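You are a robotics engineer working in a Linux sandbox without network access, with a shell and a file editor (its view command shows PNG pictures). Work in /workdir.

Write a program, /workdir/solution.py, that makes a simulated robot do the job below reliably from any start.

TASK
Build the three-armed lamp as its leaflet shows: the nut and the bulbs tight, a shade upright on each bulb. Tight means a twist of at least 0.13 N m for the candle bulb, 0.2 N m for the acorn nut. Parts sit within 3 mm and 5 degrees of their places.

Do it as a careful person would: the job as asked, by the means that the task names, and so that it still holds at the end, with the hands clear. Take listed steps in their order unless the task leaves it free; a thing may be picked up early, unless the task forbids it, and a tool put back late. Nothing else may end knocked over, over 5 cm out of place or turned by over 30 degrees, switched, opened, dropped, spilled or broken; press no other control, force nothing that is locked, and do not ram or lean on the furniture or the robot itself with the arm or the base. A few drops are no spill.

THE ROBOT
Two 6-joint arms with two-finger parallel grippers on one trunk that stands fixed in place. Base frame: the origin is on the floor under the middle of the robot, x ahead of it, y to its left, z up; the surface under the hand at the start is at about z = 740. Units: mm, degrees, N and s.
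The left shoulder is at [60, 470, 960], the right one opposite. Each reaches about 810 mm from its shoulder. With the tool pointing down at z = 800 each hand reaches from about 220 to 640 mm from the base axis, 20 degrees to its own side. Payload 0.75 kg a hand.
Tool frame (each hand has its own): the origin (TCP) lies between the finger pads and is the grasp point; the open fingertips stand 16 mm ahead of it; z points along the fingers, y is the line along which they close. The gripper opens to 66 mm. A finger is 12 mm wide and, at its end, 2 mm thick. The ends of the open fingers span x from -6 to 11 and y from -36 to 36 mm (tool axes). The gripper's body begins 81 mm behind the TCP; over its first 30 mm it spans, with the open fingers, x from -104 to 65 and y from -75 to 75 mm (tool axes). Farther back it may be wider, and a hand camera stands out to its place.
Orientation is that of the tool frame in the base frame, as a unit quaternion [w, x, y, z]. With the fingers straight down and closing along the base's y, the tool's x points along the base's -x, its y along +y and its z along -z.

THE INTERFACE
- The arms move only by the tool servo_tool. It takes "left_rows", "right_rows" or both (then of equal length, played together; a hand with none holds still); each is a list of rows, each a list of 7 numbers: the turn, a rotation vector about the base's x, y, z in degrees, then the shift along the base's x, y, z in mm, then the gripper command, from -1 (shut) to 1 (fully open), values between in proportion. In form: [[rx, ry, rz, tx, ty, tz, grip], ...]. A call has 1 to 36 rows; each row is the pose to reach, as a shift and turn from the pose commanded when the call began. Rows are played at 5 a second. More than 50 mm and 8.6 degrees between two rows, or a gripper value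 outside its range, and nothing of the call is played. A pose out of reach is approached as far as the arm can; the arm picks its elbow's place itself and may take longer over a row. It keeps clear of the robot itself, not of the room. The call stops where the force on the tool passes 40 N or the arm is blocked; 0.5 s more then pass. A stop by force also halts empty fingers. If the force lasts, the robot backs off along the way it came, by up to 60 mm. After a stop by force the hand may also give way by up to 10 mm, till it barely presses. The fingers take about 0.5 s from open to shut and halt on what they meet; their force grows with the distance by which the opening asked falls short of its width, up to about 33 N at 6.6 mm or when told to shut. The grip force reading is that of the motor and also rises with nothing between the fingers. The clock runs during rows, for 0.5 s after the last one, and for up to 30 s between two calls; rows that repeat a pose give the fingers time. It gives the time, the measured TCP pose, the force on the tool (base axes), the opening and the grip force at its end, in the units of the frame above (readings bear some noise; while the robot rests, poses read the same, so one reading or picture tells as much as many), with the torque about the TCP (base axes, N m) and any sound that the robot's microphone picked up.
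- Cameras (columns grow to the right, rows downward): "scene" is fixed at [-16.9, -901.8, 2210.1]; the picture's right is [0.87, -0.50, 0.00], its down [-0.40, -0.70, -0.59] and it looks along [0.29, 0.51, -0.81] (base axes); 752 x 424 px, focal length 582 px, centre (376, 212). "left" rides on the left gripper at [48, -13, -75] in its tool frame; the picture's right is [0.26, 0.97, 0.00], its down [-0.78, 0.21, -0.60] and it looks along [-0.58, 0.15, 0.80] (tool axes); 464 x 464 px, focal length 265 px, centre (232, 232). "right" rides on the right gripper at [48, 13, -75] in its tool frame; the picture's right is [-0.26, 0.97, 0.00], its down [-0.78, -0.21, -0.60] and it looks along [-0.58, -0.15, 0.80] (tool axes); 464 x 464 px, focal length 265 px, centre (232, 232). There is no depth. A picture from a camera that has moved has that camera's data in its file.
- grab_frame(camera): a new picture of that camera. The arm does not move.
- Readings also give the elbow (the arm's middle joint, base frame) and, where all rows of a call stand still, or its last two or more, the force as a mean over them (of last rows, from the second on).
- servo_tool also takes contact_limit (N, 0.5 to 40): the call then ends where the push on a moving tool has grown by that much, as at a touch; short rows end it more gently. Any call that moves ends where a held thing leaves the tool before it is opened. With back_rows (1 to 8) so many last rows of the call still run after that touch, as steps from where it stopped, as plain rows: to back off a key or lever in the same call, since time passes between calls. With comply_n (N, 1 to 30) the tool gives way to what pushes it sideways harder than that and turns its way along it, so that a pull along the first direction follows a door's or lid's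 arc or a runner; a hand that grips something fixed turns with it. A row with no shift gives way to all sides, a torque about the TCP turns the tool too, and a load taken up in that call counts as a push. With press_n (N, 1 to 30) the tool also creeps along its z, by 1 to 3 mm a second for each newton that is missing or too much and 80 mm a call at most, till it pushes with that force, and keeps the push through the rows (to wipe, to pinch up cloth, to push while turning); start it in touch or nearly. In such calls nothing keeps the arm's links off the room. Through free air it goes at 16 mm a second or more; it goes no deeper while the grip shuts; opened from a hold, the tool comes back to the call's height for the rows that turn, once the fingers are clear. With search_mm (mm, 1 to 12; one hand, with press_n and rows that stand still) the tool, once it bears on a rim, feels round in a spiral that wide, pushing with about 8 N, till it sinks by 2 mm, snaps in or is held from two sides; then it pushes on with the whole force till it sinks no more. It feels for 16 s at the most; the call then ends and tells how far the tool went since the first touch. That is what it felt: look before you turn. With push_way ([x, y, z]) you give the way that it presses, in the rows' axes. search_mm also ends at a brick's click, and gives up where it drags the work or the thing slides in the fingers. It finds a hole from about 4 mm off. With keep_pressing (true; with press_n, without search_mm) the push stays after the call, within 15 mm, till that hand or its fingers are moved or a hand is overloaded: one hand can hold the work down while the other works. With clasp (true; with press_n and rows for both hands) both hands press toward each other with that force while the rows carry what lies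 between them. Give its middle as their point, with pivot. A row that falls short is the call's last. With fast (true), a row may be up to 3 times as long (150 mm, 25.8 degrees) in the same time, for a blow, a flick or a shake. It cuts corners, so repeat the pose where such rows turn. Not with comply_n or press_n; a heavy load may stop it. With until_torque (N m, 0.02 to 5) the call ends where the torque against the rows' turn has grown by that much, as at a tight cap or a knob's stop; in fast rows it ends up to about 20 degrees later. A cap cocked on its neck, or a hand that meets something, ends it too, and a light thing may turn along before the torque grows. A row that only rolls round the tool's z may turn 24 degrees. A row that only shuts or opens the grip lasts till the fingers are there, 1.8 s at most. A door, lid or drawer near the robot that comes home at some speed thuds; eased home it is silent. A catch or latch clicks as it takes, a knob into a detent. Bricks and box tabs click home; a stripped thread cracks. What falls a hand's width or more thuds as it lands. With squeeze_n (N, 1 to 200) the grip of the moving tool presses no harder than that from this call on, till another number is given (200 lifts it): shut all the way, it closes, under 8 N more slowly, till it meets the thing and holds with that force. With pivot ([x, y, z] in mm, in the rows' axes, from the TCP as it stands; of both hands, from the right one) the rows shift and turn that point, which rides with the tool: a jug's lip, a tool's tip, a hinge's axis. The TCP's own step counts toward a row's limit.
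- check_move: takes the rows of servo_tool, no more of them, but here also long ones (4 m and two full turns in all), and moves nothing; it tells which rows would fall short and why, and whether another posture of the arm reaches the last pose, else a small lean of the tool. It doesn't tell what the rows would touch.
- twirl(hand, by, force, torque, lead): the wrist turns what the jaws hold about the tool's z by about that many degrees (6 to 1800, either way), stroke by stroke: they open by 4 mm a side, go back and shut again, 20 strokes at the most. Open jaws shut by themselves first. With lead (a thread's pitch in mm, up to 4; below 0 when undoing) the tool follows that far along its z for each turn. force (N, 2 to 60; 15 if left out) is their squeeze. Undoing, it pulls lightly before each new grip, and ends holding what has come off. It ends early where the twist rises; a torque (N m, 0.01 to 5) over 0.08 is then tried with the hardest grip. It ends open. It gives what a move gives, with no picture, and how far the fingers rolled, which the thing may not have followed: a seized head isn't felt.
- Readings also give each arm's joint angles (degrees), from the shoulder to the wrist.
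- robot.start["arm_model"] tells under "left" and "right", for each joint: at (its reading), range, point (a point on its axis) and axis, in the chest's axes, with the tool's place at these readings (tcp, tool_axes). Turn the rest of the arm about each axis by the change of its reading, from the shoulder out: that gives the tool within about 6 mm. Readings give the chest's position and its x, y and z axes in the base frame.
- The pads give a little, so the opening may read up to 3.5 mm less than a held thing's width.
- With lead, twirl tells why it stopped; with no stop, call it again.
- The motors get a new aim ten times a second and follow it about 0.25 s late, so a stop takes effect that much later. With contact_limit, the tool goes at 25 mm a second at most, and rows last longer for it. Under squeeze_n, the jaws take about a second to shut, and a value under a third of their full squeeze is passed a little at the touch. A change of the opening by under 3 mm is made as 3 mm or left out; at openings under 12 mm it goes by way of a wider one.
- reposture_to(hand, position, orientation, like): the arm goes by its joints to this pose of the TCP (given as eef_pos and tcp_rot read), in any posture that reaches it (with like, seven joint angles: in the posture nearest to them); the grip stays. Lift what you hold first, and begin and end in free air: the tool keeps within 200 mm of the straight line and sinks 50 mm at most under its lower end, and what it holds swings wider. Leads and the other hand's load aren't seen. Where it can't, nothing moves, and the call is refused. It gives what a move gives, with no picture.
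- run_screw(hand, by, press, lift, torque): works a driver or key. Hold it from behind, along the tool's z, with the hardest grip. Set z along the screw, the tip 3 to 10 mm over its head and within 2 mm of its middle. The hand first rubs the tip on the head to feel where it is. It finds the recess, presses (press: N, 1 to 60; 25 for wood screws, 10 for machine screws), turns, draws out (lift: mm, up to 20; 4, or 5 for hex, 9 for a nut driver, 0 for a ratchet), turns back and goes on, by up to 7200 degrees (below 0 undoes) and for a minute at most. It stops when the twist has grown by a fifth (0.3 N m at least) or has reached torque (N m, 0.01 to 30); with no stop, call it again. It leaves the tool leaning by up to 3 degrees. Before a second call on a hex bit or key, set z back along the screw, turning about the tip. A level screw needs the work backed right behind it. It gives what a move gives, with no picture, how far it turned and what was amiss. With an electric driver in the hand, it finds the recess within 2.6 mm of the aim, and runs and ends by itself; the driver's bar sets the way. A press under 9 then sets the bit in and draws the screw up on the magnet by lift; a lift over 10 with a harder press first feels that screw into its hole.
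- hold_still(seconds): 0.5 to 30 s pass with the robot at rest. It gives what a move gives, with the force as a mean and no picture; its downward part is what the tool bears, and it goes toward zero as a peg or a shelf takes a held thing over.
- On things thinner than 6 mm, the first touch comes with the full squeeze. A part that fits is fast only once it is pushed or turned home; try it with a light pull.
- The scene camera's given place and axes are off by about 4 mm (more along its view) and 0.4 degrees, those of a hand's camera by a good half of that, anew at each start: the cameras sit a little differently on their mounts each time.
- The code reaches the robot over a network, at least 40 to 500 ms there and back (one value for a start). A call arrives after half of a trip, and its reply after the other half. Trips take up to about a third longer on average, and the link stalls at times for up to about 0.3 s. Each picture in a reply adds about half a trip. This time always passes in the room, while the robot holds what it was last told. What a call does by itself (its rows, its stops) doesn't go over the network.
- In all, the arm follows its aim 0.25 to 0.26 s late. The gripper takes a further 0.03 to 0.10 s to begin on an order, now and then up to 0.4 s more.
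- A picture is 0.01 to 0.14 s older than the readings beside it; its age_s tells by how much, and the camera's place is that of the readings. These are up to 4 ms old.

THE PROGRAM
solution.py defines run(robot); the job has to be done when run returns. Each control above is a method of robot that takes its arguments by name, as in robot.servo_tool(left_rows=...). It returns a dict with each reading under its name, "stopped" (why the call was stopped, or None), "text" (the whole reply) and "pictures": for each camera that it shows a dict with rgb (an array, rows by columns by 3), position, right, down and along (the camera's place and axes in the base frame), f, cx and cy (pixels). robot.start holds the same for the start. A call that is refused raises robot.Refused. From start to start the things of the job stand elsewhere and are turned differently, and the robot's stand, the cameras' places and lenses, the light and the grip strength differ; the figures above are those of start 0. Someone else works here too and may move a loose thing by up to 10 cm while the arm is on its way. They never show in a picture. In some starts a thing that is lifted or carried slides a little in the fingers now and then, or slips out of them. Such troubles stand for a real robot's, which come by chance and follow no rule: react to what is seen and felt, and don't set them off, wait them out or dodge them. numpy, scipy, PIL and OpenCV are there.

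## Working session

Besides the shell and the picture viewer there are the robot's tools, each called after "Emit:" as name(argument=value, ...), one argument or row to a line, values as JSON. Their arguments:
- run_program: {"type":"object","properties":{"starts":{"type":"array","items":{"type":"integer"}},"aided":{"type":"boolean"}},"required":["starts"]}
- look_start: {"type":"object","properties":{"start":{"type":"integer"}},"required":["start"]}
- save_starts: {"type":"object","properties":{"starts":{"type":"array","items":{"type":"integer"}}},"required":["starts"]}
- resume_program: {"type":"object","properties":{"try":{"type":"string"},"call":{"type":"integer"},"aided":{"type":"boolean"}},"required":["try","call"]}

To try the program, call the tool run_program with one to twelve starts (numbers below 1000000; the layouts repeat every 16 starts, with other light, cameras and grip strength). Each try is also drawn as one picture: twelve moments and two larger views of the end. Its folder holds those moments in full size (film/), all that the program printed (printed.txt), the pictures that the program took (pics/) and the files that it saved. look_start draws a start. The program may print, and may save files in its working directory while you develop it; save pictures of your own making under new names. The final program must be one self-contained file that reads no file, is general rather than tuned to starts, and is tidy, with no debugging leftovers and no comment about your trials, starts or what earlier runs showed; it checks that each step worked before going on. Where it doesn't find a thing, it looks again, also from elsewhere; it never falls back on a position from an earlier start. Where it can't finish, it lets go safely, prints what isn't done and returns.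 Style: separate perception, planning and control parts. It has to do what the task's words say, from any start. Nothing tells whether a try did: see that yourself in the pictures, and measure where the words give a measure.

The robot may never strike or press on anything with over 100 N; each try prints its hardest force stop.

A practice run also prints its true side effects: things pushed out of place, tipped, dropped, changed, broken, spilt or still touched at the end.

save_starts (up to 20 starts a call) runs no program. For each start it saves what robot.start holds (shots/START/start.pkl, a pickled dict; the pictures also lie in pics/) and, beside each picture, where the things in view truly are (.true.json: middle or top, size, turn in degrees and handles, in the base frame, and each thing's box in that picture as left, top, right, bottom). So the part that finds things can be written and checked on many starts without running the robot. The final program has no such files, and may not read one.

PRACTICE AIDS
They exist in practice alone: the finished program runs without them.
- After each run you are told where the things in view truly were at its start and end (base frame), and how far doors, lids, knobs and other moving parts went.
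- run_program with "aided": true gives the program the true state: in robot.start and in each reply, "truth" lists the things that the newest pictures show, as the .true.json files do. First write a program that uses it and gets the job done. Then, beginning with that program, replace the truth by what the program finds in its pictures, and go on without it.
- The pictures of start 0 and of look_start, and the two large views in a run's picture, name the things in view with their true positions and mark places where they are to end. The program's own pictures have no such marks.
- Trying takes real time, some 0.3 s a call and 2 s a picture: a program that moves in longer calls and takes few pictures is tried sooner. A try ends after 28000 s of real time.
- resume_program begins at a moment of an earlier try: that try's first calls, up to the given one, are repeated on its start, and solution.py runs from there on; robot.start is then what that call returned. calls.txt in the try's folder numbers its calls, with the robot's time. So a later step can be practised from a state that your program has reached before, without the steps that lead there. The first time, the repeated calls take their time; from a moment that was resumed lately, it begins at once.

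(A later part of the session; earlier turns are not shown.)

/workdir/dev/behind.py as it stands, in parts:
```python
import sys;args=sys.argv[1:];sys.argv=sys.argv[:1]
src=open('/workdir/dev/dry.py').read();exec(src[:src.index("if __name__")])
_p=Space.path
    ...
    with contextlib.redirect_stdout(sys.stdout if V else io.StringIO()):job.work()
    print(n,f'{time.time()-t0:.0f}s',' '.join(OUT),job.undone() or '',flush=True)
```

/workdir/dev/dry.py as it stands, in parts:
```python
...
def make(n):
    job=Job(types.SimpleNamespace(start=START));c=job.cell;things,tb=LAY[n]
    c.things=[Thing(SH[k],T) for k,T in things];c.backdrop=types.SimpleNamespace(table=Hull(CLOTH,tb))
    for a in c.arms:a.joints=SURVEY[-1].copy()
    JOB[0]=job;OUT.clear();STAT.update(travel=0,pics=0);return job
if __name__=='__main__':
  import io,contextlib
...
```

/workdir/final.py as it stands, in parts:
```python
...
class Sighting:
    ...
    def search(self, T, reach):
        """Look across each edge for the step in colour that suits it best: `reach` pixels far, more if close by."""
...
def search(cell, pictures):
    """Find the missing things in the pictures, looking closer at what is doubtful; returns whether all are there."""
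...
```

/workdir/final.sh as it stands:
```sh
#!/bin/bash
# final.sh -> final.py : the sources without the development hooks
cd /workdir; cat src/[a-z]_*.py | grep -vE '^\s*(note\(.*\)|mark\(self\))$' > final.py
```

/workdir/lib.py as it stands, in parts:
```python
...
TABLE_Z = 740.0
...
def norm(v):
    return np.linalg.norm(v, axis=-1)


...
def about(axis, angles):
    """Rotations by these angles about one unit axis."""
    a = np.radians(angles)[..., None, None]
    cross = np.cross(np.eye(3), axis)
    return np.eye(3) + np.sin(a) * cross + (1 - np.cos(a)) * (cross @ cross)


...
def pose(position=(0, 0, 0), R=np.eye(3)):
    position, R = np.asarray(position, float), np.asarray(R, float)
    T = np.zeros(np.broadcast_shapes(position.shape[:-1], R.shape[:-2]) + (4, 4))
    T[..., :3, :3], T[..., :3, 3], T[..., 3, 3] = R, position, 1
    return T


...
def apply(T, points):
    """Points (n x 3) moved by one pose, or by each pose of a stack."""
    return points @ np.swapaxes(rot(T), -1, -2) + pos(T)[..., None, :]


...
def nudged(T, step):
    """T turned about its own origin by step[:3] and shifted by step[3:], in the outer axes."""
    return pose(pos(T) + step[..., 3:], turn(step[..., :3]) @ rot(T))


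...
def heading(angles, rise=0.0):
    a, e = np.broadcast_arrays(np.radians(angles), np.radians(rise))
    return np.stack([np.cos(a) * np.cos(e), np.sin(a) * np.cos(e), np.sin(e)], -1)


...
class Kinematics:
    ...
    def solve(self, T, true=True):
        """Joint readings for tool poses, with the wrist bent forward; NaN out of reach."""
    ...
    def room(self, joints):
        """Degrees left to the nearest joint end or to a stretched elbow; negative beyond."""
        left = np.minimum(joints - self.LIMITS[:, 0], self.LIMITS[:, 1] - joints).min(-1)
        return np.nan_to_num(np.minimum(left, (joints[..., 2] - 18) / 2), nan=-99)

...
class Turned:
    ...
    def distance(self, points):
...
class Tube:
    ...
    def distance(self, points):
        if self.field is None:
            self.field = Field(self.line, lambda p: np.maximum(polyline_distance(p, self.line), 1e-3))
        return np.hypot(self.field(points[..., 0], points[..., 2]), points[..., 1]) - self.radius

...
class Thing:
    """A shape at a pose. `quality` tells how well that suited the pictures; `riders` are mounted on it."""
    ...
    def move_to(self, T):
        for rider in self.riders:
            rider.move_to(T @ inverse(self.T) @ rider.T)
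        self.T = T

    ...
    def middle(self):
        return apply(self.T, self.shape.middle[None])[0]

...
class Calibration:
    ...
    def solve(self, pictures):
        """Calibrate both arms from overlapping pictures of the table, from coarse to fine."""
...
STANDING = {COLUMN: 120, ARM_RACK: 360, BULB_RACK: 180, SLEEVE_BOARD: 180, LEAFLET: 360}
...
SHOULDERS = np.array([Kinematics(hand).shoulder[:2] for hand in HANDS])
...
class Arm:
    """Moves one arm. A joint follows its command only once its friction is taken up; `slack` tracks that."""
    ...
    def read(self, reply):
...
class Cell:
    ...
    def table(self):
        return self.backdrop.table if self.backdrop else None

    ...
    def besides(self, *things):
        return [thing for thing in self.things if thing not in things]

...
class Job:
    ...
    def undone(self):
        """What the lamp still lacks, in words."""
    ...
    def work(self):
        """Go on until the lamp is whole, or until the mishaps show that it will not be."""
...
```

```bash
cd /workdir && sed -n 1,203p src/b_shapes.py
```

```text
# ======================================================================================
# Shapes: distances for clearance and sight lines, edges for matching with pictures
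# ======================================================================================

BRASS, DARK, WHITE, RED, WOOD, CLOTH, TRIM = COLOURS = range(7)


def polyline_distance(points, line):
    best = np.full(points.shape[:-1], np.inf)
    for a, b in zip(line[:-1], line[1:]):
        along = np.clip(dot(points - a, b - a) / max(dot(b - a, b - a), 1e-9), 0, 1)
        best = np.minimum(best, norm(points - a - along[..., None] * (b - a)))
    return best


def spread(a, b, gap):
    """Evenly spaced points inside the segment from a to b."""
    count = max(1, round(float(norm(b - a)) / gap))
    return a + np.outer((np.arange(count) + 0.5) / count, b - a)


class Field:
    """A function of the plane, tabulated round an outline and continued outward like a distance."""

    def __init__(self, outline, function):
        self.low, self.high = outline.min(0) - 20, outline.max(0) + 20
        self.cell = max(0.25, (self.high - self.low).max() / 500)
        axes = [np.arange(a, b + 2 * self.cell, self.cell) for a, b in zip(self.low, self.high)]
        self.values = function(np.stack(np.meshgrid(*axes, indexing="ij"), -1)).astype(np.float32)

    def __call__(self, u, v):
        cu, cv = np.clip(u, self.low[0], self.high[0]), np.clip(v, self.low[1], self.high[1])
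        i = ((cu - self.low[0]) / self.cell + 0.5).astype(np.intp)
        j = ((cv - self.low[1]) / self.cell + 0.5).astype(np.intp)
        return np.hypot(self.values[i, j], np.hypot(u - cu, v - cv)) * np.sign(self.values[i, j])


class Turned:
    """A profile of (radius, height) corners, anticlockwise, swept round a z axis.

    With `square` it is swept round a rectangle whose half sides exceed the radius by that pair.
    """

    def __init__(self, material, profile, place=pose(), square=None):
        self.material, self.place, self.square = material, place, square
        self.profile = np.array(profile, float)
        self.field = None
        sides = np.diff(self.profile, axis=0)
        self.normals = unit(np.stack([sides[:, 1], -sides[:, 0]], -1))

    def _signed_distance(self, points):
        mirrored = np.stack([np.abs(points[..., 0]), points[..., 1]], -1)
        inside = np.zeros(points.shape[:-1], bool)
        for a, b in zip(self.profile, np.roll(self.profile, -1, 0)):
            if a[1] != b[1]:
                crossing = a[0] + (mirrored[..., 1] - a[1]) * (b[0] - a[0]) / (b[1] - a[1])
                inside ^= ((a[1] > mirrored[..., 1]) != (b[1] > mirrored[..., 1])) & (mirrored[..., 0] < crossing)
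        return np.maximum(polyline_distance(mirrored, self.profile), 1e-3) * np.where(inside, -1, 1)

    def distance(self, points):
        if self.field is None:
            self.field = Field(self.profile, self._signed_distance)
        p = (points - pos(self.place)) @ rot(self.place)
        if self.square is None:
            return self.field(np.hypot(p[..., 0], p[..., 1]), p[..., 2])
        u, v = np.abs(p[..., 0]) - self.square[0], np.abs(p[..., 1]) - self.square[1]
        return self.field(np.maximum(np.maximum(u, v), 0), p[..., 2])

    def _circle(self, radius, height, gap):
        """Points round the axis, with the level outward direction at each."""
        if self.square is None:
            out = heading(np.linspace(0, 360, max(8, int(6.3 * radius / gap)), endpoint=False))
            return out * radius + Z * height, out
        half = np.array([radius + self.square[0], radius + self.square[1], 0])
        sides = [(spread((o + np.cross(Z, o)) * half, (o - np.cross(Z, o)) * half, gap), o) for o in (X, Y, -X, -Y)]
        return (np.vstack([p for p, _ in sides]) + Z * height,
                np.vstack([np.tile(o, (len(p), 1)) for p, o in sides]))

    def surface(self, gap):
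        """Points on the surface, and its normals there."""
        points, normals = [], []
        for a, b, n in zip(self.profile[:-1], self.profile[1:], self.normals):
            for radius, height in spread(a, b, gap):
                circle, out = self._circle(radius, height, gap)
                points.append(circle)
                normals.append(out * n[0] + Z * n[1])
        return apply(self.place, np.vstack(points)), np.vstack(normals) @ rot(self.place).T

    def edges(self, eye, gap):
        """Rows of point, tangent and the normals of the two faces, for the edges seen from the eye."""
        eye = (eye - pos(self.place)) @ rot(self.place)
        rows = [np.zeros((0, 4, 3))]
        closed = np.allclose(self.profile[0], self.profile[-1])
        for k in range(0 if closed else 1, len(self.profile) - 1):
            before, after = self.normals[k - 1], self.normals[k]
            circle, out = self._circle(*self.profile[k], gap)
            n1, n2 = out * before[0] + Z * before[1], out * after[0] + Z * after[1]
            shown = (dot(before, after) < 0.85) | (dot(eye - circle, n1) * dot(eye - circle, n2) < 0)
            if max(abs(before[1]), abs(after[1])) > 0.99 and abs(eye[2] - circle[0, 2]) < 0.12 * norm(eye):
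                shown &= (before[0] + after[0] > 0) & (dot(eye - circle, out) > 0)  # seen edge-on: the near rim
            rows.append(np.stack([circle, np.cross(Z, out), n1, n2], 1)[shown])
        for a, b, n in zip(self.profile[:-1], self.profile[1:], self.normals):
            if n[0] > 0.05:
                rows += self._lengthwise_edges(a, b, n, eye, gap)
        rows = np.vstack(rows) @ rot(self.place).T
        rows[:, 0] += pos(self.place)
        return rows

    def _lengthwise_edges(self, a, b, n, eye, gap):
        """The outline between two points of the profile: where sight grazes a round side, or a box's corners."""
        if self.square is None:
            cosine = (dot(a, n) - eye[2] * n[1]) / max(norm(eye[:2]) * n[0], 1e-9)
            if abs(cosine) >= 0.98:
                return []
            outs = heading(azimuth(eye) + np.degrees(np.arccos(cosine)) * np.array([1, -1]))
            lines = [(o * a[0], o * b[0], o, o) for o in outs]
        else:
            extra = np.array([*self.square, 0])
            lines = [((o + t) * (a[0] + extra), (o + t) * (b[0] + extra), o, t) for o in (X, -X) for t in (Y, -Y)]
        rows = []
        for start, end, o1, o2 in lines:
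            start, end = start + Z * a[1], end + Z * b[1]
            rest = [unit(end - start), o1 * n[0] + Z * n[1], o2 * n[0] + Z * n[1]]
            rows.append(np.array([[point, *rest] for point in spread(start, end, gap)]))
        return rows


class Tube:
    """A round tube along a line of (x, z) points."""

    def __init__(self, material, line, radius):
        self.material, self.line, self.radius = material, np.array(line, float), radius
        self.field = None

    def distance(self, points):
        if self.field is None:
            self.field = Field(self.line, lambda p: np.maximum(polyline_distance(p, self.line), 1e-3))
        return np.hypot(self.field(points[..., 0], points[..., 2]), points[..., 1]) - self.radius

    def _core(self, gap):
        line = np.insert(self.line, 1, 0, axis=1)
        pieces = [(spread(a, b, gap), unit(b - a)) for a, b in zip(line[:-1], line[1:])]
        return np.vstack([p for p, _ in pieces]), np.vstack([np.tile(t, (len(p), 1)) for p, t in pieces])

    def surface(self, gap):
        core, along = self._core(gap)
        normals = np.vstack([np.cross(along, Y) * c + Y * s for c, s, _ in heading(np.arange(0, 360, 60))])
        core = np.vstack([np.tile(core, (6, 1)), np.insert(self.line[[0, -1]], 1, 0, axis=1)])
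        normals = np.vstack([normals, -along[0], along[-1]])
        return core + normals * self.radius, normals

    def edges(self, eye, gap):
        core, along = self._core(gap)
        side = unit(np.cross(along, eye - core))
        return np.vstack([np.stack([core + s * self.radius, along, s, s], 1) for s in (side, -side)])


class Hull:
    """The convex hull of some corners."""

    def __init__(self, material, corners):
        self.material, self.hull = material, ConvexHull(np.array(corners, float))
        self.planes = np.unique(self.hull.equations.round(6), axis=0)

    def distance(self, points):
        return (points @ self.planes[:, :3].T + self.planes[:, 3]).max(-1)

    def surface(self, gap):
        points, normals = [], []
        for corners, plane in zip(self.hull.points[self.hull.simplices], self.hull.equations):
            n = int(norm(corners - np.roll(corners, 1, 0)).max() / gap) + 1
            points.append(np.array([(i, j, n - i - j) for i in range(n + 1) for j in range(n + 1 - i)]) @ corners / n)
            normals.append(np.tile(plane[:3], (len(points[-1]), 1)))
        return np.vstack(points), np.vstack(normals)


def box(material, xs, ys, zs):
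    return Hull(material, list(itertools.product(xs, ys, zs)))


def thinned(points, gap):
    """Indices of points, taken farthest first, such that no point is farther than `gap` from them."""
    chosen, distances = [], norm(points - points.mean(0)) + 1e3
    while distances.max() > gap:
        chosen.append(distances.argmax())
        distances = np.minimum(distances, norm(points - points[chosen[-1]]))
    return np.array(chosen)


def block(material, low, high, place=pose()):
    low, high = np.array(low, float), np.array(high, float)
    half = (high - low) / 2
    r = min(half[:2])
    profile = [(0, -half[2]), (r, -half[2]), (r, half[2]), (0, half[2])]
    return Turned(material, profile, place @ pose((low + high) / 2), square=(half[0] - r, half[1] - r))


def ring(material, radius, height, thickness):
    return Turned(material, heading(np.arange(0, 361, 30))[:, :2] * thickness + [radius, height])
```

```bash
cd /workdir && cat > dev/jit.py <<'E'
"""dry run with jitter: python dev/jit.py N...   (layout = N mod 16)"""
import sys;args=sys.argv[1:];sys.argv=sys.argv[:1]
src=open('/workdir/dev/dry.py').read();exec(src[:src.index("if __name__")])
import io,contextlib
RNG=[None]
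def _haul2(s,tools,f):
    T=nudged(tools[-1],RNG[0].normal(size=6)*[0,0,3,4,4,0]);q=s.kinematics.solve(T)
    s.joints=q if np.isfinite(q).all() and s.kinematics.room(q)>1 else s.kinematics.solve(tools[-1])
Arm.haul=_haul2
def on_table(t):return abs(apply(t.T,t.shape.points)[:,2].min()-TABLE_Z)<4 and t.shape not in STANDING
def meddle(job,rng,reach,which=None):
    c=job.cell;free=[t for t in job.loose if on_table(t)]
    for t in ([free[rng.integers(len(free))]] if free and which is None else free if which else []):
        for _ in range(50):
            step=heading(rng.uniform(0,360))*rng.uniform(0.4,1)*reach
            T=pose(t.middle+step,about(Z,rng.normal()*reach/5))@pose(-t.middle)@t.T;u=Thing(t.shape,T);P=apply(T,t.shape.points)
            old=min(o.distance(apply(t.T,t.shape.points),20).min() for o in c.besides(t))
            if c.table.distance(P*[1,1,0]+Z*(TABLE_Z+12)).max()<-5 and min(o.distance(P,20).min() for o in c.besides(t))>min(old,12)-0.01 and norm(u.middle[:2]-SHOULDERS).min()<max(640,norm(t.middle[:2]-SHOULDERS).min()+5) and u.middle[0]>235:
                t.move_to(T)
                if which is None:OUT.append(f'<{t.shape.name}>')
                break
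for n in map(int,args):
    rng=RNG[0]=np.random.default_rng(n);job=make(n%16);meddle(job,rng,5,True)
    when=set(rng.integers(0,14,2));count=[0]
    def mark(job):
        if count[0] in when:meddle(job,rng,100)
        count[0]+=1
    t0=time.time()
    with contextlib.redirect_stdout(sys.stdout if V else io.StringIO()):job.work()
    print(n,n%16,f'{time.time()-t0:.0f}s',' '.join(OUT),'UNDONE' if job.undone() else '',job.undone() or '',flush=True)
E
export OMP_NUM_THREADS=1 OPENBLAS_NUM_THREADS=1; (python dev/jit.py $(seq 16 47) > /tmp/ja 2>&1 & python dev/jit.py $(seq 48 79) > /tmp/jb 2>&1; wait); cat /tmp/ja /tmp/jb | cut -c1-260
```

```text
Still running in the background as job /tmp/bash_jobs.1000/4d3a96aa5347 (pid 15744).
```

```bash
cat /tmp/ja /tmp/jb | cut -c1-260; ls /tmp/bash_jobs.1000/4d3a96aa5347; ps aux | grep jit.py | head
```

```text
16 0 80s buLv coRv nuL~(-4)v <bulb> HL[350  10] arL arL arLv <nut> arL(-7)> [gap 0.2 in go_round] [gap 0.1 in go_round] coR nuL slL slR slR buL buL buL shR shR shR  
17 1 64s coLv <bulb> nuL~(-4)v HR[360  30] HL[360  30] arL arL arL(-7)> coL <sleeve> nuL slR slR slR buL buL buL(-6) shR shR shL shR  
18 2 70s shRv HR[330 -40] HR[330 -40] coRv <bulb> arL <sleeve> arL arL(-5)> coR nuR(-5) slR slR slR buL buL buL shR shR shR  
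19 3 74s arLv arLv HL[360  20] <bulb> HR[360  20] arL arL arL> coR <sleeve> nuL slR slR slR buL buL buL shR shR shL shR  
20 4 84s coLv nuRv buL~v <shade> HL[320  30] arL <sleeve> arL> arL(-4)> coL nuR slR slR slR buL buL buL(-3)> shR shR shR  
21 5 55s HL[360  40] arL <shade> arL arL coR nuR slR slR slL buL buL <shade> buL(-6)> shR [room -0.9 in line_up] shR shL shR  
22 6 64s slLv nuLv HL[370  90] HL[370  90] arL arL arL(-5)> coL <shade> nuL slR slL slL buL buL buL shR shR(-4) shL shR  
23 7 75s slRv <cover> buLv arLv coLv HL[360  80] <sleeve> HL[360  80] HL[360  80] arL arL(-6)> arL(-12)>> coL nuR slR slR slR buL buL buL shR shL shR shL shR  
24 8 63s <bulb> nuRv HL[320  70] <sleeve> HL[320  70] arL arL arL coR nuR slR slR slR buL buL buL~(-12)v buL shR shR shR  
25 9 80s <bulb> arRv buLv coRv HL[330 -10] HR[330 -10] HR[330 -10] arR arL(-3)> arL(-5)> coR nuL <shade> slL slR slR buL buL buL shR shR shR  
26 10 102s buLv nuLv HL[370 190] arL(-13)>> arL(-13)>> <sleeve> arL(-14)>> coL nuL <sleeve> slL [gap -3.8 in withdraw] slR slR buL buL buL shL shRv shL shRv shL  
27 11 66s slRv coLv HR[370  20] arL arL> <shade> arL(-6)> coL nuR slR <shade> slR slR buL buL buL(-4)> shR shR shL shR  
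28 12 65s slLv HR[320 -30] arL arL <sleeve> arL coR nuL [gap -1.2 in pick_up] slL slR slR <shade> buL buL buL shR shR shR  
29 13 74s slLv buRv nuRv buL~(-9)v HR[370 -30] arL arL> arL(-4)> coL <bulb> nuR <sleeve> slR slR slL buL buL buR shR shR shR  
30 14 75s buLv buRv coRv HR[330 -20] arL <sleeve> arL> arL> coR nuR slR slR <shade> slR buR buL buL shR shR shR  
31 15 86s slRv arLv coLv HL[360  80] nuL~(-11) [room -0.6 in go_round]v arL(-4)> arL(-12)>> arL(-13)>> coL nuL slR <shade> slR <bulb> slR buL buL buL(-3)> shR shL shR(-3) shL shR  
32 0 74s buLv coRv nuR~(-3)v <sleeve> HL[350  10] arL arL arLv arL> coR nuR slL slR <shade> slR buL buL buL shR shR shR  
33 1 69s coLv nuL~(-4)v HR[360  30] HL[360  30] arL arL <nut> arL(-6)> coL nuL slR slR slR <bulb> buL buL buL~v buL shR shR shL shR  
48 0 101s buLv coRv nuR~(-4)v <cover> HL[370  20] arL arL <bulb> arLv arL> coR nuR(-5) slL slR slR buL buL buL shR shR shL shR  
49 1 60s coLv nuL~v HR[360  30] HL[360  30] arL arL arL(-6)> coL nuL <bulb> slR slR <bulb> slR buL buL buL(-7) shR shR shL shR  
50 2 70s shRv HR[330 -40] HR[330 -40] HR[330 -40] <shade> arL arL arL(-5)> coL nuR(-6) slR slR <bulb> slR buL buL buL shR shR shR  
51 3 71s arLv arLv HL[360  20] HR[360  20] <bulb> arL arL arL> coR nuL slR slR slR <shade> buL buL buL shR shR shL shR  
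52 4 84s coLv nuRv buL~v <bulb> HL[320  30] arL arL> arL(-4)> coL nuR slR slR <bulb> slR buL buL buL(-3)> shR shR shR  
53 5 57s HL[360  30] arL <bulb> arL arL coR nuR slR slR slL buL <shade> buL buL(-6)> shR shR shL shR  
54 6 65s slLv nuLv HL[370  90] HL[370  90] arL arL arL(-5)> coL nuL <bulb> slR slL slL buL buL buL shR shR(-6) shL shR(-4)  
55 7 66s slRv buLv arLv HL[360  50] HL[360  50] HL[360  50] arL <sleeve> arL(-6)> arL(-12)>> coL <bulb> nuR slR slR slR buL buL buL shR shR(-4) shL shR  
56 8 61s nuRv buR~(-6)v HL[330  20] HL[330  20] arL arL arL coR nuR <bulb> slR slR slL buR buL buL shR shR shL shR  
57 9 77s arRv buLv coRv HL[330 -10] HR[330 -10] <shade> HR[330 -10] arR arL(-5)> arL(-7)> <shade> coR nuL slL slR slR buL buL buL shR shR shR  
58 10 109s buLv <arm> nuLv HL[370 190] arL(-12)>> arL(-13)>> <nut> arL(-14)>> coL nuL slL slR slL buL buL buL shL shRv shL shRv shL  
59 11 79s slRv coLv HR[370  20] arL arL> <shade> arL(-6)> <sleeve> coL nuR [gap -1.2 in pick_up] slR slR slR buL buL buL shR shR shL shR  
60 12 58s slLv HR[320 -30] arL <shade> arL arL <bulb> coR nuL slL slR slR buL buL buL shR shR shR  
61 13 81s slLv buRv nuRv HR[370 -30] arL arL> arL(-4)> <sleeve> coL nuR <bulb> slR slL slR buL buR buL~(-4)v buL shR shR [room -1.2 in line_up] shR  
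62 14 76s buLv <nut> buRv coRv HR[330 -20] arL <sleeve> arL> arL> coR nuR slR slR slR buR buL buL shR shR shR  
63 15 91s arLv slRv coLv HL[360  80] nuL~(-9)v arL(-4)> arL(-12)>> arL(-13)>> coL nuL <bulb> slR slR [room -1.1 in line_up] <bulb> slR buL buL buL(-3)> shR shL shR(-3) shL shR  
64 0 81s buLv coRv <nut> nuL(-3)v HL[370  20] arL <arm> arL arL(-12)> [gap 0.2 in go_round] [gap 0.1 in go_round] coR nuL slL slR slR buL buL buL shR shR shL shR  
65 1 61s coLv nuL~v <arm> HR[360  30] HL[360  30] <nut> arL arL arL(-6)> coL nuL slR slR slR buL buL buL shR shR shL shR  
pid
stderr
stdout
waiter
agent    16048  0.0  0.0   4320  2672 ?        S    10:12   0:00 grep jit.py
```

```bash
kill -- -$(cat /tmp/bash_jobs.1000/4d3a96aa5347/pid); cd /workdir && rm -rf /tmp/src_bak12 && cp -r src /tmp/src_bak12 && ./final.sh && cp final.py solution.py && md5sum final.py && python -c "
import ast,re,collections
s=open('final.py').read();t=ast.parse(s)
print('long',[i+1 for i,l in enumerate(s.split('\n')) if len(l)>120])
names=collections.Counter(re.findall(r'[A-Za-z_]\w*',s))
for n in ast.walk(t):
    if isinstance(n,(ast.FunctionDef,ast.ClassDef)) and names[n.name]<2:print('unused',n.name)
    if isinstance(n,ast.Name) and isinstance(n.ctx,ast.Store) and names[n.id]<2:print('unused var',n.id,n.lineno)
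    if isinstance(n,ast.Attribute) and isinstance(n.ctx,ast.Store) and names[n.attr]<2:print('unused attr',n.attr,n.lineno)
print([l for l in s.split('\n') if re.search(r'\bnote\(|\bmark\(|open\(|truth|pickle|trial|debug',l)])
"; python -m pyflakes final.py 2>&1 | head; diff /tmp/final_v1.py final.py | head -330; sed -n 1,40p final.py
```

```text
ff25b620409f64b24303b17795b454a9  final.py
long []
unused run
unused __call__
[]
python3.13: No module named pyflakes
1373a1374
>         self.most_lean = MOST_LEAN.get(load.shape, 180) if load and opening < 30 else 180  # a narrow pinch swings
1399a1401,1414
>     def _parted(self, ends):
>         """This room in parts: one for each thing that the arm reaches into at these joints, and one for the rest.
> 
>         Judged part by part, leaving one thing gives no leave to pass through another.
>         """
>         def among(things):
>             return Space(self.kinematics, things, self.opening, self.load)
> 
>         things, bare = self.things[:-1], np.minimum(among([]).clearance(ends), 0)
>         if (self.clearance(ends) >= bare).all():
>             return [self]
>         entered = [thing for thing in things if (among([thing]).clearance(ends) < bare).any()]
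>         return [among([thing for thing in things if thing not in entered]), *(among([thing]) for thing in entered)]
> 
1406,1411c1421,1428
<                             for rise in (25, 45, 90) for lean in (0, 0.4, 1.5)])
<         lines = kinematics.solve(nudged(tool, np.linspace(0, 1, 13)[:, None, None] * difference(goals, tool)))
<         gaps = np.maximum(self.clearance(lines.reshape(-1, 6), 12), -12).reshape(13, -1)
<         scores = gaps[1:].min(0) + gaps[1:4].mean(0) + gaps[-1] - norm(pos(goals) - pos(tool)) / 100
<         usable = (np.abs(np.diff(lines, axis=0)).max((0, 2)) < 20) & (gaps[-1] > gaps[0]) & (gaps[0] < 8)
<         return goals[np.where(usable, scores, -np.inf).argmax()] if usable.any() else None
---
>                             for rise in (25, 45, 90, 135) for lean in (0, 0.4, 1.5)])
>         lines = kinematics.solve(nudged(tool, np.linspace(0, 1, 19)[:, None, None] * difference(goals, tool)))
>         parts = [np.maximum(room.clearance(lines.reshape(-1, 6), 12), -12).reshape(len(lines), -1)
>                  for room in self._parted(joints[None])]
>         gains = sum(2 * gaps[1:].min(0) + gaps[1:5].mean(0) + gaps[-1] - 4 * gaps[0] for gaps in parts)
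>         usable = (np.abs(np.diff(lines, axis=0)).max((0, 2)) < 15) & (gains > 0) & (np.min(parts, 0)[0] < 8)
>         scores = np.where(usable, gains - norm(pos(goals) - pos(tool)) / 100, -np.inf)
>         return goals[scores.argmax()] if usable.any() else None
1419c1436
<         return np.maximum(np.maximum(outside, angle_between(axis_z(poses), Z) - MOST_LEAN.get(self.load.shape, 180)), 0)
---
>         return np.maximum(np.maximum(outside, angle_between(axis_z(poses), Z) - self.most_lean), 0)
1421c1438
<     def _stations(self, start, goal, count, risk):
---
>     def _stations(self, start, goal, count, risk, margin):
1428c1445
<         if self.load and self.load.shape in MOST_LEAN:
---
>         if self.most_lean < 180:
1437c1454
<         return joints[(self.clearance(joints) > self.MARGIN - 0.1) & (self._risk(joints) < risk)][:count]
---
>         return joints[(self.clearance(joints) > margin - 0.1) & (self._risk(joints) < risk)][:count]
1442c1459,1460
<         end_gaps, end_tools, risk = self.clearance(ends), self.kinematics.tool(ends), self._risk(ends).max() + 4
---
>         end_tools, risk = self.kinematics.tool(ends), self._risk(ends).max() + 4
>         rooms = [(room, room.clearance(ends)) for room in self._parted(ends)]
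1444c1462
<         def is_free(a, b):
---
>         def is_free(a, b, margin):
1447,1450c1465,1468
<             needed = (end_gaps - 3 + 0.15 * (norm(steps[..., 3:]) + norm(steps[..., :3]))).min(1)
<             needed = np.minimum(needed, self.MARGIN - 2)
<             return self._risk(joints).max() < risk and all((self.clearance(joints[k::3]) > needed[k::3]).all()
<                                                            for k in (1, 0, 2))
---
>             growth = 0.15 * (norm(steps[..., 3:]) + norm(steps[..., :3])) - 3
>             return self._risk(joints).max() < risk and all(
>                 (room.clearance(joints[k::3]) > np.minimum((end_gaps + growth[k::3]).min(1), margin - 2)).all()
>                 for k in (1, 0, 2) for room, end_gaps in rooms)
1452c1470
<         if is_free(start, goal):
---
>         if is_free(start, goal, self.MARGIN):
1454,1455c1472,1473
<         for count in (40, 150):
<             nodes = np.vstack([ends, self._stations(start, goal, count, risk)])
---
>         for count, margin in ((40, self.MARGIN), (150, self.MARGIN), (120, 15.0)):
>             nodes = np.vstack([ends, self._stations(start, goal, count, risk, margin)])
1468c1486
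<                         if not is_free(nodes[i], nodes[j]):
---
>                         if not is_free(nodes[i], nodes[j], margin):
1571a1590,1601
> def is_toppled(thing):
>     return thing.shape is SHADE and axis_z(thing.T)[2] < 0.5
> 
> 
> @functools.cache
> def righting_grasps():
>     """Grasps across a shade's narrow end, with which a toppled one is turned round or stood up."""
>     return Grasps(SHADE, *((pinches(pose(Z * height), tilts, 11), 62.0, 0.0, False)
>                            for height, tilts in ((73, range(45, 91, 9)), (76, (99, 108)))),
>                   spins=pose(R=about(Z, np.arange(0, 360, 7.5))), give=9)
> 
> 
1645c1675
<     heights = np.array([LIFT, 65, 90])
---
>     heights = np.array([90] if is_toppled(thing) else [LIFT, 65, 90])
1712c1742
<     best = -np.inf, None, None, None
---
>     best, usual = (-np.inf, None, None, None), righting_grasps() if is_toppled(thing) else grasps_of(thing.shape)
1716c1746
<         grasps = odd_grasps(thing, Space(arm.kinematics, things, OPEN)) if odd else grasps_of(thing.shape)
---
>         grasps = odd_grasps(thing, Space(arm.kinematics, things, OPEN)) if odd else usual
2257c2287
< UNSEEN = Thing(Shape("unseen", [box(DARK, (150, 900), (-750, 750), (TABLE_Z, TABLE_Z + 120))], gap=400.0), pose())
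---
> UNSEEN = Thing(Shape("unseen", [box(DARK, (150, 900), (-750, 750), (400, TABLE_Z + 120))], gap=400.0), pose())
2307a2338,2343
>     def back_off(self, arm):
>         """Take a hand that is close to something straight away from it."""
>         goal = self.space(arm).retreat(arm.joints)
>         if goal is not None:
>             arm.slide(goal, 0.25)
> 
2446a2483,2484
>     for arm in cell.arms:
>         cell.back_off(arm)
2594c2632
<     arm.settle(shifted(goal, Z * 3) @ inverse(arm.load.T), tolerance=(2.0, 4.0, 1.5))
---
>     arm.settle(shifted(goal, Z * 3) @ inverse(arm.load.T), tolerance=(2.0, 4.0, 1.5), tries=2)
2842,2851c2880,2884
<     def shift_one(self, parts, placings=None):
<         """Carry one of these parts to a free place, a handy one if placing scores are given; returns whether it did."""
<         cell, plans = self.cell, []
<         for part in (part for part in parts if self.shifted.count(part) < 3):
<             if placings:
<                 places = self.places_for(part, [arm.kinematics.shoulder[:2] for arm in placings], 30)
<                 places = handy_places(part.shape, places, cell.besides(part), placings)
<             else:
<                 places = self.places_for(part)
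<             plans.append((*plan_shift(cell.arms, part, cell.besides(part), places, cell.tried), part))
---
>     def shift_one(self, parts, places_for=None):
>         """Carry one of these parts to a free place, or to one that `places_for` gives it; returns whether it did."""
>         cell, places_for = self.cell, places_for or self.places_for
>         plans = [(*plan_shift(cell.arms, part, cell.besides(part), places_for(part), cell.tried), part)
>                  for part in parts if self.shifted.count(part) < 3 + 2 * is_toppled(part)]
2859a2893,2912
>     def bring_to_hand(self, parts, placings):
>         """Carry one of these parts to where an arm can take it straight to its seat; returns whether it did."""
>         def handy(part):
>             places = self.places_for(part, [arm.kinematics.shoulder[:2] for arm in placings], 30)
>             return handy_places(part.shape, places, self.cell.besides(part), placings)
> 
>         return bool(placings) and self.shift_one(parts, handy)
> 
>     def stand_up(self, shades):
>         """Stand one of these toppled shades up, or else turn its narrow end to an arm; returns whether it did."""
>         def upright(shade):
>             return self.places_for(Thing(SHADE, pose(pos(shade.T))))
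> 
>         def facing(shade):
>             places = self.places_for(shade)
>             homeward = SHOULDERS[(pos(places)[:, 1] < 0).astype(int)] - pos(places)[:, :2]
>             return places[dot(axis_z(places)[:, :2], unit(homeward)) > 0.75]
> 
>         return self.shift_one(shades, upright) or self.shift_one(shades, facing)
> 
2922c2975
<         if self.fit_one(step, parts, spare):
---
>         if self.stand_up(list(filter(is_toppled, parts))) or self.fit_one(step, parts, spare):
2927,2928c2980,2983
<         if not (len(able) == 1 and self.relay(step, *able, spare) or self.shift_one(parts, able)
<                 or spare and self.fit_one(step, parts, 0) or self.shift_one(near) or self.shift_one(parts)):
---
>         lone = list(able) if len(able) == 1 else []
>         if not (lone and self.relay(step, *lone, spare) or self.bring_to_hand(parts, able)
>                 or spare and (self.fit_one(step, parts, 0) or lone and self.relay(step, *lone, 0))
>                 or self.shift_one(near) or self.shift_one(parts)):
2979,2981c3034
<             goal = cell.space(arm).retreat(arm.joints)
<             if goal is not None:
<                 arm.slide(goal, 0.25)
---
>             cell.back_off(arm)
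"""Builds the three-armed lamp: arms, cover, nut, sleeves, bulbs and shades, in the leaflet's order.

The file runs from geometry and part models over perception, planning and control to the job.
Lengths are in mm, angles in degrees; a pose is a 4 x 4 matrix in the base frame.
"""
import collections
import contextlib
import functools
import itertools

import cv2
import numpy as np
from scipy import ndimage
from scipy.sparse.csgraph import dijkstra
from scipy.spatial import ConvexHull
from scipy.spatial.transform import Rotation

# ======================================================================================
# Geometry
# ======================================================================================

X, Y, Z = np.eye(3)
TABLE_Z = 740.0
HANDS = ("left", "right")


def norm(v):
    return np.linalg.norm(v, axis=-1)


def unit(v):
    v = np.asarray(v, float)
    return v / np.maximum(norm(v), 1e-9)[..., None]


def dot(a, b):
    return np.sum(a * b, axis=-1)


def angle_between(a, b):
```

Emit:
run_program(
  starts=[282,279,285,287,276,272],
  aided=false,
)

```text
start 282: the program ran to its end; ended at 2519 s after 1118 calls; force stops 0; side effects: none; picture: runs/040_start282/film.png
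truly, at the start (base frame, mm): lamp column middle [463.0, 240.0, 807.0], turned -9.0 degrees; lamp arm middle [684.0, 440.0, 783.0], turned -79.0 degrees; candle sleeve middle [580.0, 0.0, 764.0], turned 34.0 degrees; small red shade middle [623.0, -99.0, 778.0], turned -163.0 degrees; lamp arm middle [487.0, 490.0, 760.0], turned 11.0 degrees; candle sleeve middle [323.0, -91.0, 764.0], turned -66.0 degrees; small red shade middle [637.0, -282.0, 778.0], turned 89.0 degrees; lamp arm middle [583.0, 101.0, 756.0], turned -67.0 degrees; candle sleeve middle [492.0, 50.0, 764.0], turned -134.0 degrees; small red shade middle [479.0, -88.0, 778.0], turned -176.0 degrees; column cover middle [360.0, 42.0, 748.0], turned 5.0 degrees; candle bulb middle [306.0, 458.0, 757.0], turned -11.0 degrees; candle bulb middle [301.0, 281.0, 757.0], turned 169.0 degrees; candle bulb middle [358.0, 119.0, 757.0], turned -62.0 degrees; acorn nut middle [438.0, 107.0, 753.0], turned -164.0 degrees; sleeve board middle [370.0, -85.0, 753.0], turned -90.0 degrees
truly, at the end (base frame, mm): lamp column middle [377.0, 194.0, 807.0], turned -24.0 degrees; lamp arm middle [419.0, 134.0, 847.0], turned -55.0 degrees; small red shade middle [268.0, 180.0, 926.0], turned -133.0 degrees; candle sleeve middle [424.0, 293.0, 867.0], turned 86.0 degrees; small red shade middle [424.0, 293.0, 927.0], turned -158.0 degrees; lamp arm middle [408.0, 260.0, 846.0], turned 64.0 degrees; candle sleeve middle [440.0, 104.0, 867.0], turned 163.0 degrees; small red shade middle [440.0, 104.0, 927.0], turned -98.0 degrees; column cover middle [377.0, 194.0, 857.0], turned -85.0 degrees; candle bulb middle [425.0, 293.0, 918.0], turned 112.0 degrees; candle bulb middle [268.0, 180.0, 918.0], turned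 107.0 degrees; candle bulb middle [440.0, 104.0, 918.0], turned 57.0 degrees; acorn nut middle [377.0, 194.0, 883.0], turned -77.0 degrees; bulb rack middle [385.0, 440.0, 751.0], turned -90.0 degrees; arm rack middle [560.0, 412.0, 767.0], turned 90.0 degrees
Trying again: the nut is not where it should be
Trying again: the sleeve cannot go to its place as it sits in the hand
Trying again: no way was found for the right arm
The lamp is built.

start 279: the program ran to its end; ended at 2110 s after 1085 calls; force stops 0; side effects: none; picture: runs/040_start279/film.png
truly, at the start (base frame, mm): lamp column middle [611.0, 57.0, 807.0], turned -88.0 degrees; lamp arm middle [317.0, 470.0, 783.0], turned 80.0 degrees; candle sleeve middle [314.0, -197.0, 764.0], turned -29.0 degrees; small red shade middle [613.0, -195.0, 778.0], turned -100.0 degrees; lamp arm middle [477.0, 148.0, 758.0], turned 0.0 degrees; candle sleeve middle [354.0, -54.0, 764.0], turned 130.0 degrees; small red shade middle [606.0, -375.0, 778.0], turned -167.0 degrees; lamp arm middle [719.0, 385.0, 756.0], turned 134.0 degrees; candle sleeve middle [419.0, -138.0, 776.0], turned -50.0 degrees; small red shade middle [418.0, -382.0, 778.0], turned -15.0 degrees; column cover middle [473.0, 166.0, 748.0], turned -123.0 degrees; candle bulb middle [635.0, 438.0, 757.0], turned -139.0 degrees; candle bulb middle [502.0, 477.0, 757.0], turned -166.0 degrees; candle bulb middle [429.0, 42.0, 757.0], turned -111.0 degrees; acorn nut middle [493.0, -127.0, 753.0], turned -97.0 degrees; sleeve board middle [397.0, -119.0, 753.0], turned -93.0 degrees
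truly, at the end (base frame, mm): lamp column middle [366.0, 74.0, 807.0], turned -88.0 degrees; lamp arm middle [439.0, 74.0, 846.0], turned -1.0 degrees; candle sleeve middle [310.0, -21.0, 867.0], turned -30.0 degrees; small red shade middle [310.0, -22.0, 927.0], turned -69.0 degrees; lamp arm middle [329.0, 11.0, 846.0], turned -121.0 degrees; candle sleeve middle [476.0, 73.0, 867.0], turned 86.0 degrees; small red shade middle [476.0, 73.0, 927.0], turned -110.0 degrees; lamp arm middle [328.0, 136.0, 847.0], turned 120.0 degrees; small red shade middle [309.0, 168.0, 928.0], turned 12.0 degrees; column cover middle [365.0, 74.0, 857.0], turned 75.0 degrees; candle bulb middle [310.0, -21.0, 918.0], turned -166.0 degrees; candle bulb middle [476.0, 73.0, 918.0], turned 100.0 degrees; candle bulb middle [310.0, 168.0, 918.0], turned 79.0 degrees; acorn nut middle [366.0, 74.0, 883.0], turned -85.0 degrees; bulb rack middle [385.0, 340.0, 751.0], turned -90.0 degrees; arm rack middle [560.0, 313.0, 767.0], turned 90.0 degrees
The lamp is built.

start 285: the program ran to its end; ended at 1997 s after 1023 calls; force stops 0; side effects: none; picture: runs/040_start285/film.png
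truly, at the start (base frame, mm): lamp column middle [560.0, -120.0, 807.0], turned 85.0 degrees; lamp arm middle [464.0, 279.0, 767.0], turned -137.0 degrees; candle sleeve middle [393.0, 57.0, 764.0], turned 73.0 degrees; small red shade middle [609.0, -295.0, 778.0], turned 179.0 degrees; lamp arm middle [532.0, 88.0, 783.0], turned -171.0 degrees; candle sleeve middle [325.0, -132.0, 764.0], turned 50.0 degrees; small red shade middle [615.0, -518.0, 778.0], turned -119.0 degrees; lamp arm middle [664.0, 230.0, 799.0], turned -158.0 degrees; candle sleeve middle [377.0, -264.0, 764.0], turned 84.0 degrees; small red shade middle [485.0, -328.0, 778.0], turned -92.0 degrees; column cover middle [314.0, 77.0, 748.0], turned -89.0 degrees; candle bulb middle [353.0, -53.0, 757.0], turned 100.0 degrees; candle bulb middle [493.0, 359.0, 757.0], turned -72.0 degrees; candle bulb middle [640.0, 73.0, 757.0], turned 25.0 degrees; acorn nut middle [431.0, -153.0, 753.0], turned -77.0 degrees; bulb rack middle [385.0, 240.0, 751.0], turned -90.0 degrees
truly, at the end (base frame, mm): lamp column middle [361.0, -23.0, 807.0], turned 101.0 degrees; lamp arm middle [386.0, 45.0, 846.0], turned 69.0 degrees; small red shade middle [399.0, 80.0, 927.0], turned -122.0 degrees; lamp arm middle [289.0, -36.0, 847.0], turned -171.0 degrees; small red shade middle [252.0, -42.0, 928.0], turned -135.0 degrees; lamp arm middle [409.0, -79.0, 846.0], turned -49.0 degrees; small red shade middle [433.0, -107.0, 927.0], turned 27.0 degrees; column cover middle [361.0, -23.0, 857.0], turned -176.0 degrees; candle bulb middle [253.0, -42.0, 918.0], turned -119.0 degrees; candle bulb middle [399.0, 80.0, 918.0], turned 56.0 degrees; candle bulb middle [433.0, -106.0, 918.0], turned 124.0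 degrees; acorn nut middle [361.0, -23.0, 883.0], turned -162.0 degrees; sleeve board middle [358.0, -337.0, 753.0], turned -69.0 degrees; bulb rack middle [385.0, 240.0, 751.0], turned -90.0 degrees; arm rack middle [567.0, 226.0, 767.0], turned 90.0 degrees
Trying again: the nut is not where it should be
Trying again: the arm is not where it was
The lamp is built.

start 287: the program ran to its end; ended at 2153 s after 1096 calls; force stops 0; side effects: none; picture: runs/040_start287/film.png
truly, at the start (base frame, mm): lamp column middle [524.0, 113.0, 807.0], turned -82.0 degrees; lamp arm middle [664.0, 321.0, 763.0], turned -29.0 degrees; candle sleeve middle [393.0, 14.0, 764.0], turned -40.0 degrees; small red shade middle [595.0, -64.0, 778.0], turned 103.0 degrees; lamp arm middle [536.0, 360.0, 772.0], turned 97.0 degrees; candle sleeve middle [480.0, -332.0, 764.0], turned 106.0 degrees; small red shade middle [740.0, -363.0, 778.0], turned 165.0 degrees; lamp arm middle [358.0, 167.0, 759.0], turned 140.0 degrees; candle sleeve middle [363.0, -265.0, 764.0], turned -51.0 degrees; small red shade middle [460.0, -213.0, 778.0], turned -177.0 degrees; column cover middle [354.0, 156.0, 748.0], turned 65.0 degrees; candle bulb middle [671.0, 502.0, 757.0], turned -41.0 degrees; candle bulb middle [307.0, 423.0, 757.0], turned 147.0 degrees; candle bulb middle [527.0, 500.0, 757.0], turned -32.0 degrees; acorn nut middle [647.0, 33.0, 753.0], turned 172.0 degrees; sleeve board middle [355.0, -91.0, 753.0], turned -90.0 degrees
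truly, at the end (base frame, mm): lamp column middle [366.0, 78.0, 807.0], turned -89.0 degrees; lamp arm middle [330.0, 141.0, 846.0], turned 119.0 degrees; small red shade middle [476.0, 77.0, 927.0], turned -101.0 degrees; lamp arm middle [439.0, 77.0, 846.0], turned -1.0 degrees; small red shade middle [312.0, -18.0, 927.0], turned -55.0 degrees; lamp arm middle [330.0, 14.0, 847.0], turned -120.0 degrees; small red shade middle [311.0, 174.0, 928.0], turned -98.0 degrees; column cover middle [365.0, 78.0, 857.0], turned -133.0 degrees; candle bulb middle [311.0, -18.0, 918.0], turned 92.0 degrees; candle bulb middle [476.0, 77.0, 918.0], turned 107.0 degrees; candle bulb middle [312.0, 174.0, 918.0], turned 60.0 degrees; acorn nut middle [366.0, 78.0, 883.0], turned 4.0 degrees; bulb rack middle [385.0, 390.0, 751.0], turned -90.0 degrees; arm rack middle [566.0, 335.0, 767.0], turned 101.0 degrees; sleeve board middle [355.0, -91.0, 753.0], turned -90.0 degrees
Trying again: the left hand did not get its grip
The lamp is built.

start 276: the program ran to its end; ended at 1919 s after 998 calls; force stops 0; side effects: none; picture: runs/040_start276/film.png
truly, at the start (base frame, mm): lamp column middle [420.0, 50.0, 807.0], turned -90.0 degrees; lamp arm middle [394.0, 426.0, 756.0], turned 31.0 degrees; candle sleeve middle [214.0, -240.0, 764.0], turned -33.0 degrees; small red shade middle [474.0, -107.0, 778.0], turned -7.0 degrees; lamp arm middle [502.0, 182.0, 783.0], turned 162.0 degrees; candle sleeve middle [291.0, -350.0, 764.0], turned -16.0 degrees; small red shade middle [614.0, -302.0, 778.0], turned -119.0 degrees; lamp arm middle [630.0, 300.0, 763.0], turned 103.0 degrees; candle sleeve middle [489.0, -224.0, 764.0], turned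 -72.0 degrees; small red shade middle [393.0, -239.0, 778.0], turned -87.0 degrees; column cover middle [307.0, 63.0, 748.0], turned -99.0 degrees; candle bulb middle [318.0, 167.0, 757.0], turned 119.0 degrees; candle bulb middle [221.0, 85.0, 757.0], turned -149.0 degrees; candle bulb middle [562.0, 100.0, 757.0], turned 11.0 degrees; acorn nut middle [312.0, -57.0, 753.0], turned -46.0 degrees; sleeve board middle [270.0, -185.0, 753.0], turned -90.0 degrees
truly, at the end (base frame, mm): lamp column middle [331.0, 32.0, 807.0], turned -67.0 degrees; lamp arm middle [272.0, 75.0, 847.0], turned 144.0 degrees; candle sleeve middle [432.0, 75.0, 867.0], turned -162.0 degrees; small red shade middle [242.0, 96.0, 928.0], turned -39.0 degrees; lamp arm middle [398.0, 61.0, 846.0], turned 23.0 degrees; small red shade middle [433.0, 75.0, 927.0], turned -124.0 degrees; lamp arm middle [320.0, -40.0, 846.0], turned -99.0 degrees; small red shade middle [314.0, -77.0, 928.0], turned -66.0 degrees; column cover middle [331.0, 32.0, 857.0], turned 80.0 degrees; candle bulb middle [242.0, 96.0, 918.0], turned 61.0 degrees; candle bulb middle [432.0, 75.0, 918.0], turned 81.0 degrees; candle bulb middle [314.0, -77.0, 918.0], turned -140.0 degrees; acorn nut middle [331.0, 32.0, 883.0], turned -117.0 degrees; bulb rack middle [285.0, 340.0, 751.0], turned -90.0 degrees; arm rack middle [476.0, 314.0, 767.0], turned 88.0 degrees; sleeve board middle [270.0, -185.0, 753.0], turned -90.0 degrees
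Trying again: the left hand did not get its grip
Trying again: the nut is not where it should be
Trying again: the right hand did not get its grip
Trying again: the right hand did not get its grip
The lamp is built.

start 272: the program ran to its end; ended at 2198 s after 1079 calls; force stops 0; side effects: none; picture: runs/040_start272/film.png
truly, at the start (base frame, mm): lamp column middle [606.0, 124.0, 807.0], turned -113.0 degrees; lamp arm middle [530.0, 464.0, 783.0], turned -55.0 degrees; candle sleeve middle [296.0, 211.0, 764.0], turned -42.0 degrees; small red shade middle [623.0, -115.0, 778.0], turned -82.0 degrees; lamp arm middle [576.0, 317.0, 805.0], turned 88.0 degrees; candle sleeve middle [456.0, -384.0, 764.0], turned 7.0 degrees; small red shade middle [629.0, -294.0, 778.0], turned 100.0 degrees; lamp arm middle [685.0, 353.0, 764.0], turned -56.0 degrees; candle sleeve middle [497.0, -339.0, 764.0], turned -107.0 degrees; small red shade middle [494.0, -183.0, 778.0], turned -180.0 degrees; column cover middle [392.0, -29.0, 748.0], turned -32.0 degrees; candle bulb middle [382.0, 61.0, 757.0], turned -60.0 degrees; candle bulb middle [293.0, 332.0, 757.0], turned -178.0 degrees; candle bulb middle [359.0, 187.0, 757.0], turned -37.0 degrees; acorn nut middle [577.0, -14.0, 753.0], turned 85.0 degrees; bulb rack middle [385.0, 340.0, 751.0], turned -90.0 degrees
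truly, at the end (base frame, mm): lamp column middle [348.0, 1.0, 807.0], turned -136.0 degrees; lamp arm middle [277.0, -17.0, 846.0], turned -166.0 degrees; candle sleeve middle [381.0, 106.0, 867.0], turned -42.0 degrees; small red shade middle [381.0, 107.0, 927.0], turned -135.0 degrees; lamp arm middle [369.0, 71.0, 846.0], turned 72.0 degrees; candle sleeve middle [425.0, -78.0, 867.0], turned 30.0 degrees; small red shade middle [241.0, -26.0, 928.0], turned -144.0 degrees; lamp arm middle [398.0, -51.0, 847.0], turned -46.0 degrees; small red shade middle [424.0, -78.0, 928.0], turned -52.0 degrees; column cover middle [348.0, 1.0, 857.0], turned -43.0 degrees; candle bulb middle [381.0, 106.0, 918.0], turned 105.0 degrees; candle bulb middle [424.0, -78.0, 918.0], turned 105.0 degrees; acorn nut middle [348.0, 1.0, 883.0], turned 75.0 degrees; bulb rack middle [385.0, 340.0, 751.0], turned -90.0 degrees; sleeve board middle [370.0, -185.0, 753.0], turned -90.0 degrees; arm rack middle [574.0, 311.0, 767.0], turned 87.0 degrees
Trying again: the arm is not where it should be
Trying again: the right arm was stopped on its way: stopped in row 11 (right hand): the held thing left the tool; the commanded pose is now the measured one
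Trying again: the nut did not stay in its place
Trying again: the shade is not where it should be
The lamp is built.
```

```bash
cd /workdir && cat dev/ends.py && ls runs/040_start282 runs/040_start282/film && for s in 282 279 285 287 276 272; do echo == $s; cat runs/040_start$s/printed.txt | head -20; done; cat dev/tw.py
```

```text
import sys,glob,os,cv2,numpy as np,json
rows=[]
for d in sys.argv[1:]:
    fs=sorted(glob.glob(f'/workdir/runs/{d}/pics/*.png'),key=lambda f:int(os.path.basename(f).split('_')[0]))[-6:]
    ims=[]
    for f in fs:
        im=cv2.resize(cv2.imread(f),(250,250),interpolation=cv2.INTER_AREA);j=json.load(open(f[:-3]+'json'))
        dn=j.get('down') or [0,0,-1]
        if dn[2]>0:im=cv2.rotate(im,cv2.ROTATE_180)
        cv2.putText(im,d[-3:]+' '+os.path.basename(f)[:-4],(3,14),0,0.45,(0,255,255));ims.append(im)
    rows.append(np.hstack(ims))
cv2.imwrite('/tmp/ends.png',np.vstack(rows))
runs/040_start282:
calls.txt
film
film.png
pics
printed.txt
solution.py

runs/040_start282/film:
00_0s.png
01_62s.png
02_139s.png
03_242s.png
04_395s.png
05_625s.png
06_857s.png
07_1175s.png
08_1466s.png
09_1810s.png
10_2116s.png
11_2519s.png
== 282
Trying again: the nut is not where it should be
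Trying again: the sleeve cannot go to its place as it sits in the hand
Trying again: no way was found for the right arm
The lamp is built.
== 279
The lamp is built.
== 285
Trying again: the nut is not where it should be
Trying again: the arm is not where it was
The lamp is built.
== 287
Trying again: the left hand did not get its grip
The lamp is built.
== 276
Trying again: the left hand did not get its grip
Trying again: the nut is not where it should be
Trying again: the right hand did not get its grip
Trying again: the right hand did not get its grip
The lamp is built.
== 272
Trying again: the arm is not where it should be
Trying again: the right arm was stopped on its way: stopped in row 11 (right hand): the held thing left the tool; the commanded pose is now the measured one
Trying again: the nut did not stay in its place
Trying again: the shade is not where it should be
The lamp is built.
"""tw.py runs: raw twists of the fine steps"""
import pickle,sys,glob,numpy as np
for d in sorted(sum([glob.glob(f'/workdir/runs/{a}*') for a in sys.argv[1:]],[])):
    try:C=pickle.load(open(d+'/calls.pkl','rb'))
    except Exception:continue
    free={'left':[],'right':[]};cur=None;out=[]
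    for n,k,kw,o in C:
        if k!='servo_tool':continue
        h='left' if 'left_rows' in kw else 'right';r=kw[h+'_rows'];w=o[h+'_grip_width'];tz=o[h+'_torque'][2]
        if 'until_torque' in kw:
            if not o['stopped']:free[h].append(tz)
            elif w<27:cur=[n,h,o[h+'_grasp_force'],o[h+'_eef_pos'][2],[],[]];out.append(cur)
            else:cur=None
        elif cur and len(r)==3 and r[-1][6]==-1 and abs(r[-1][2]+1.6)<0.2:cur[4].append(tz);cur[5].append(w)
    for n,h,g,z,t,w in out:
        if len(t)>2:print(d[-8:],n,h,f'F{g:.0f} z{z:.0f} free {np.mean(free[h]):.3f}+-{np.std(free[h]):.2f} n{len(t)} peak3 {np.convolve(t,np.ones(3)/3,"valid").max():.2f} max {max(t):.2f} w {w[0]}-{w[-1]}')
```

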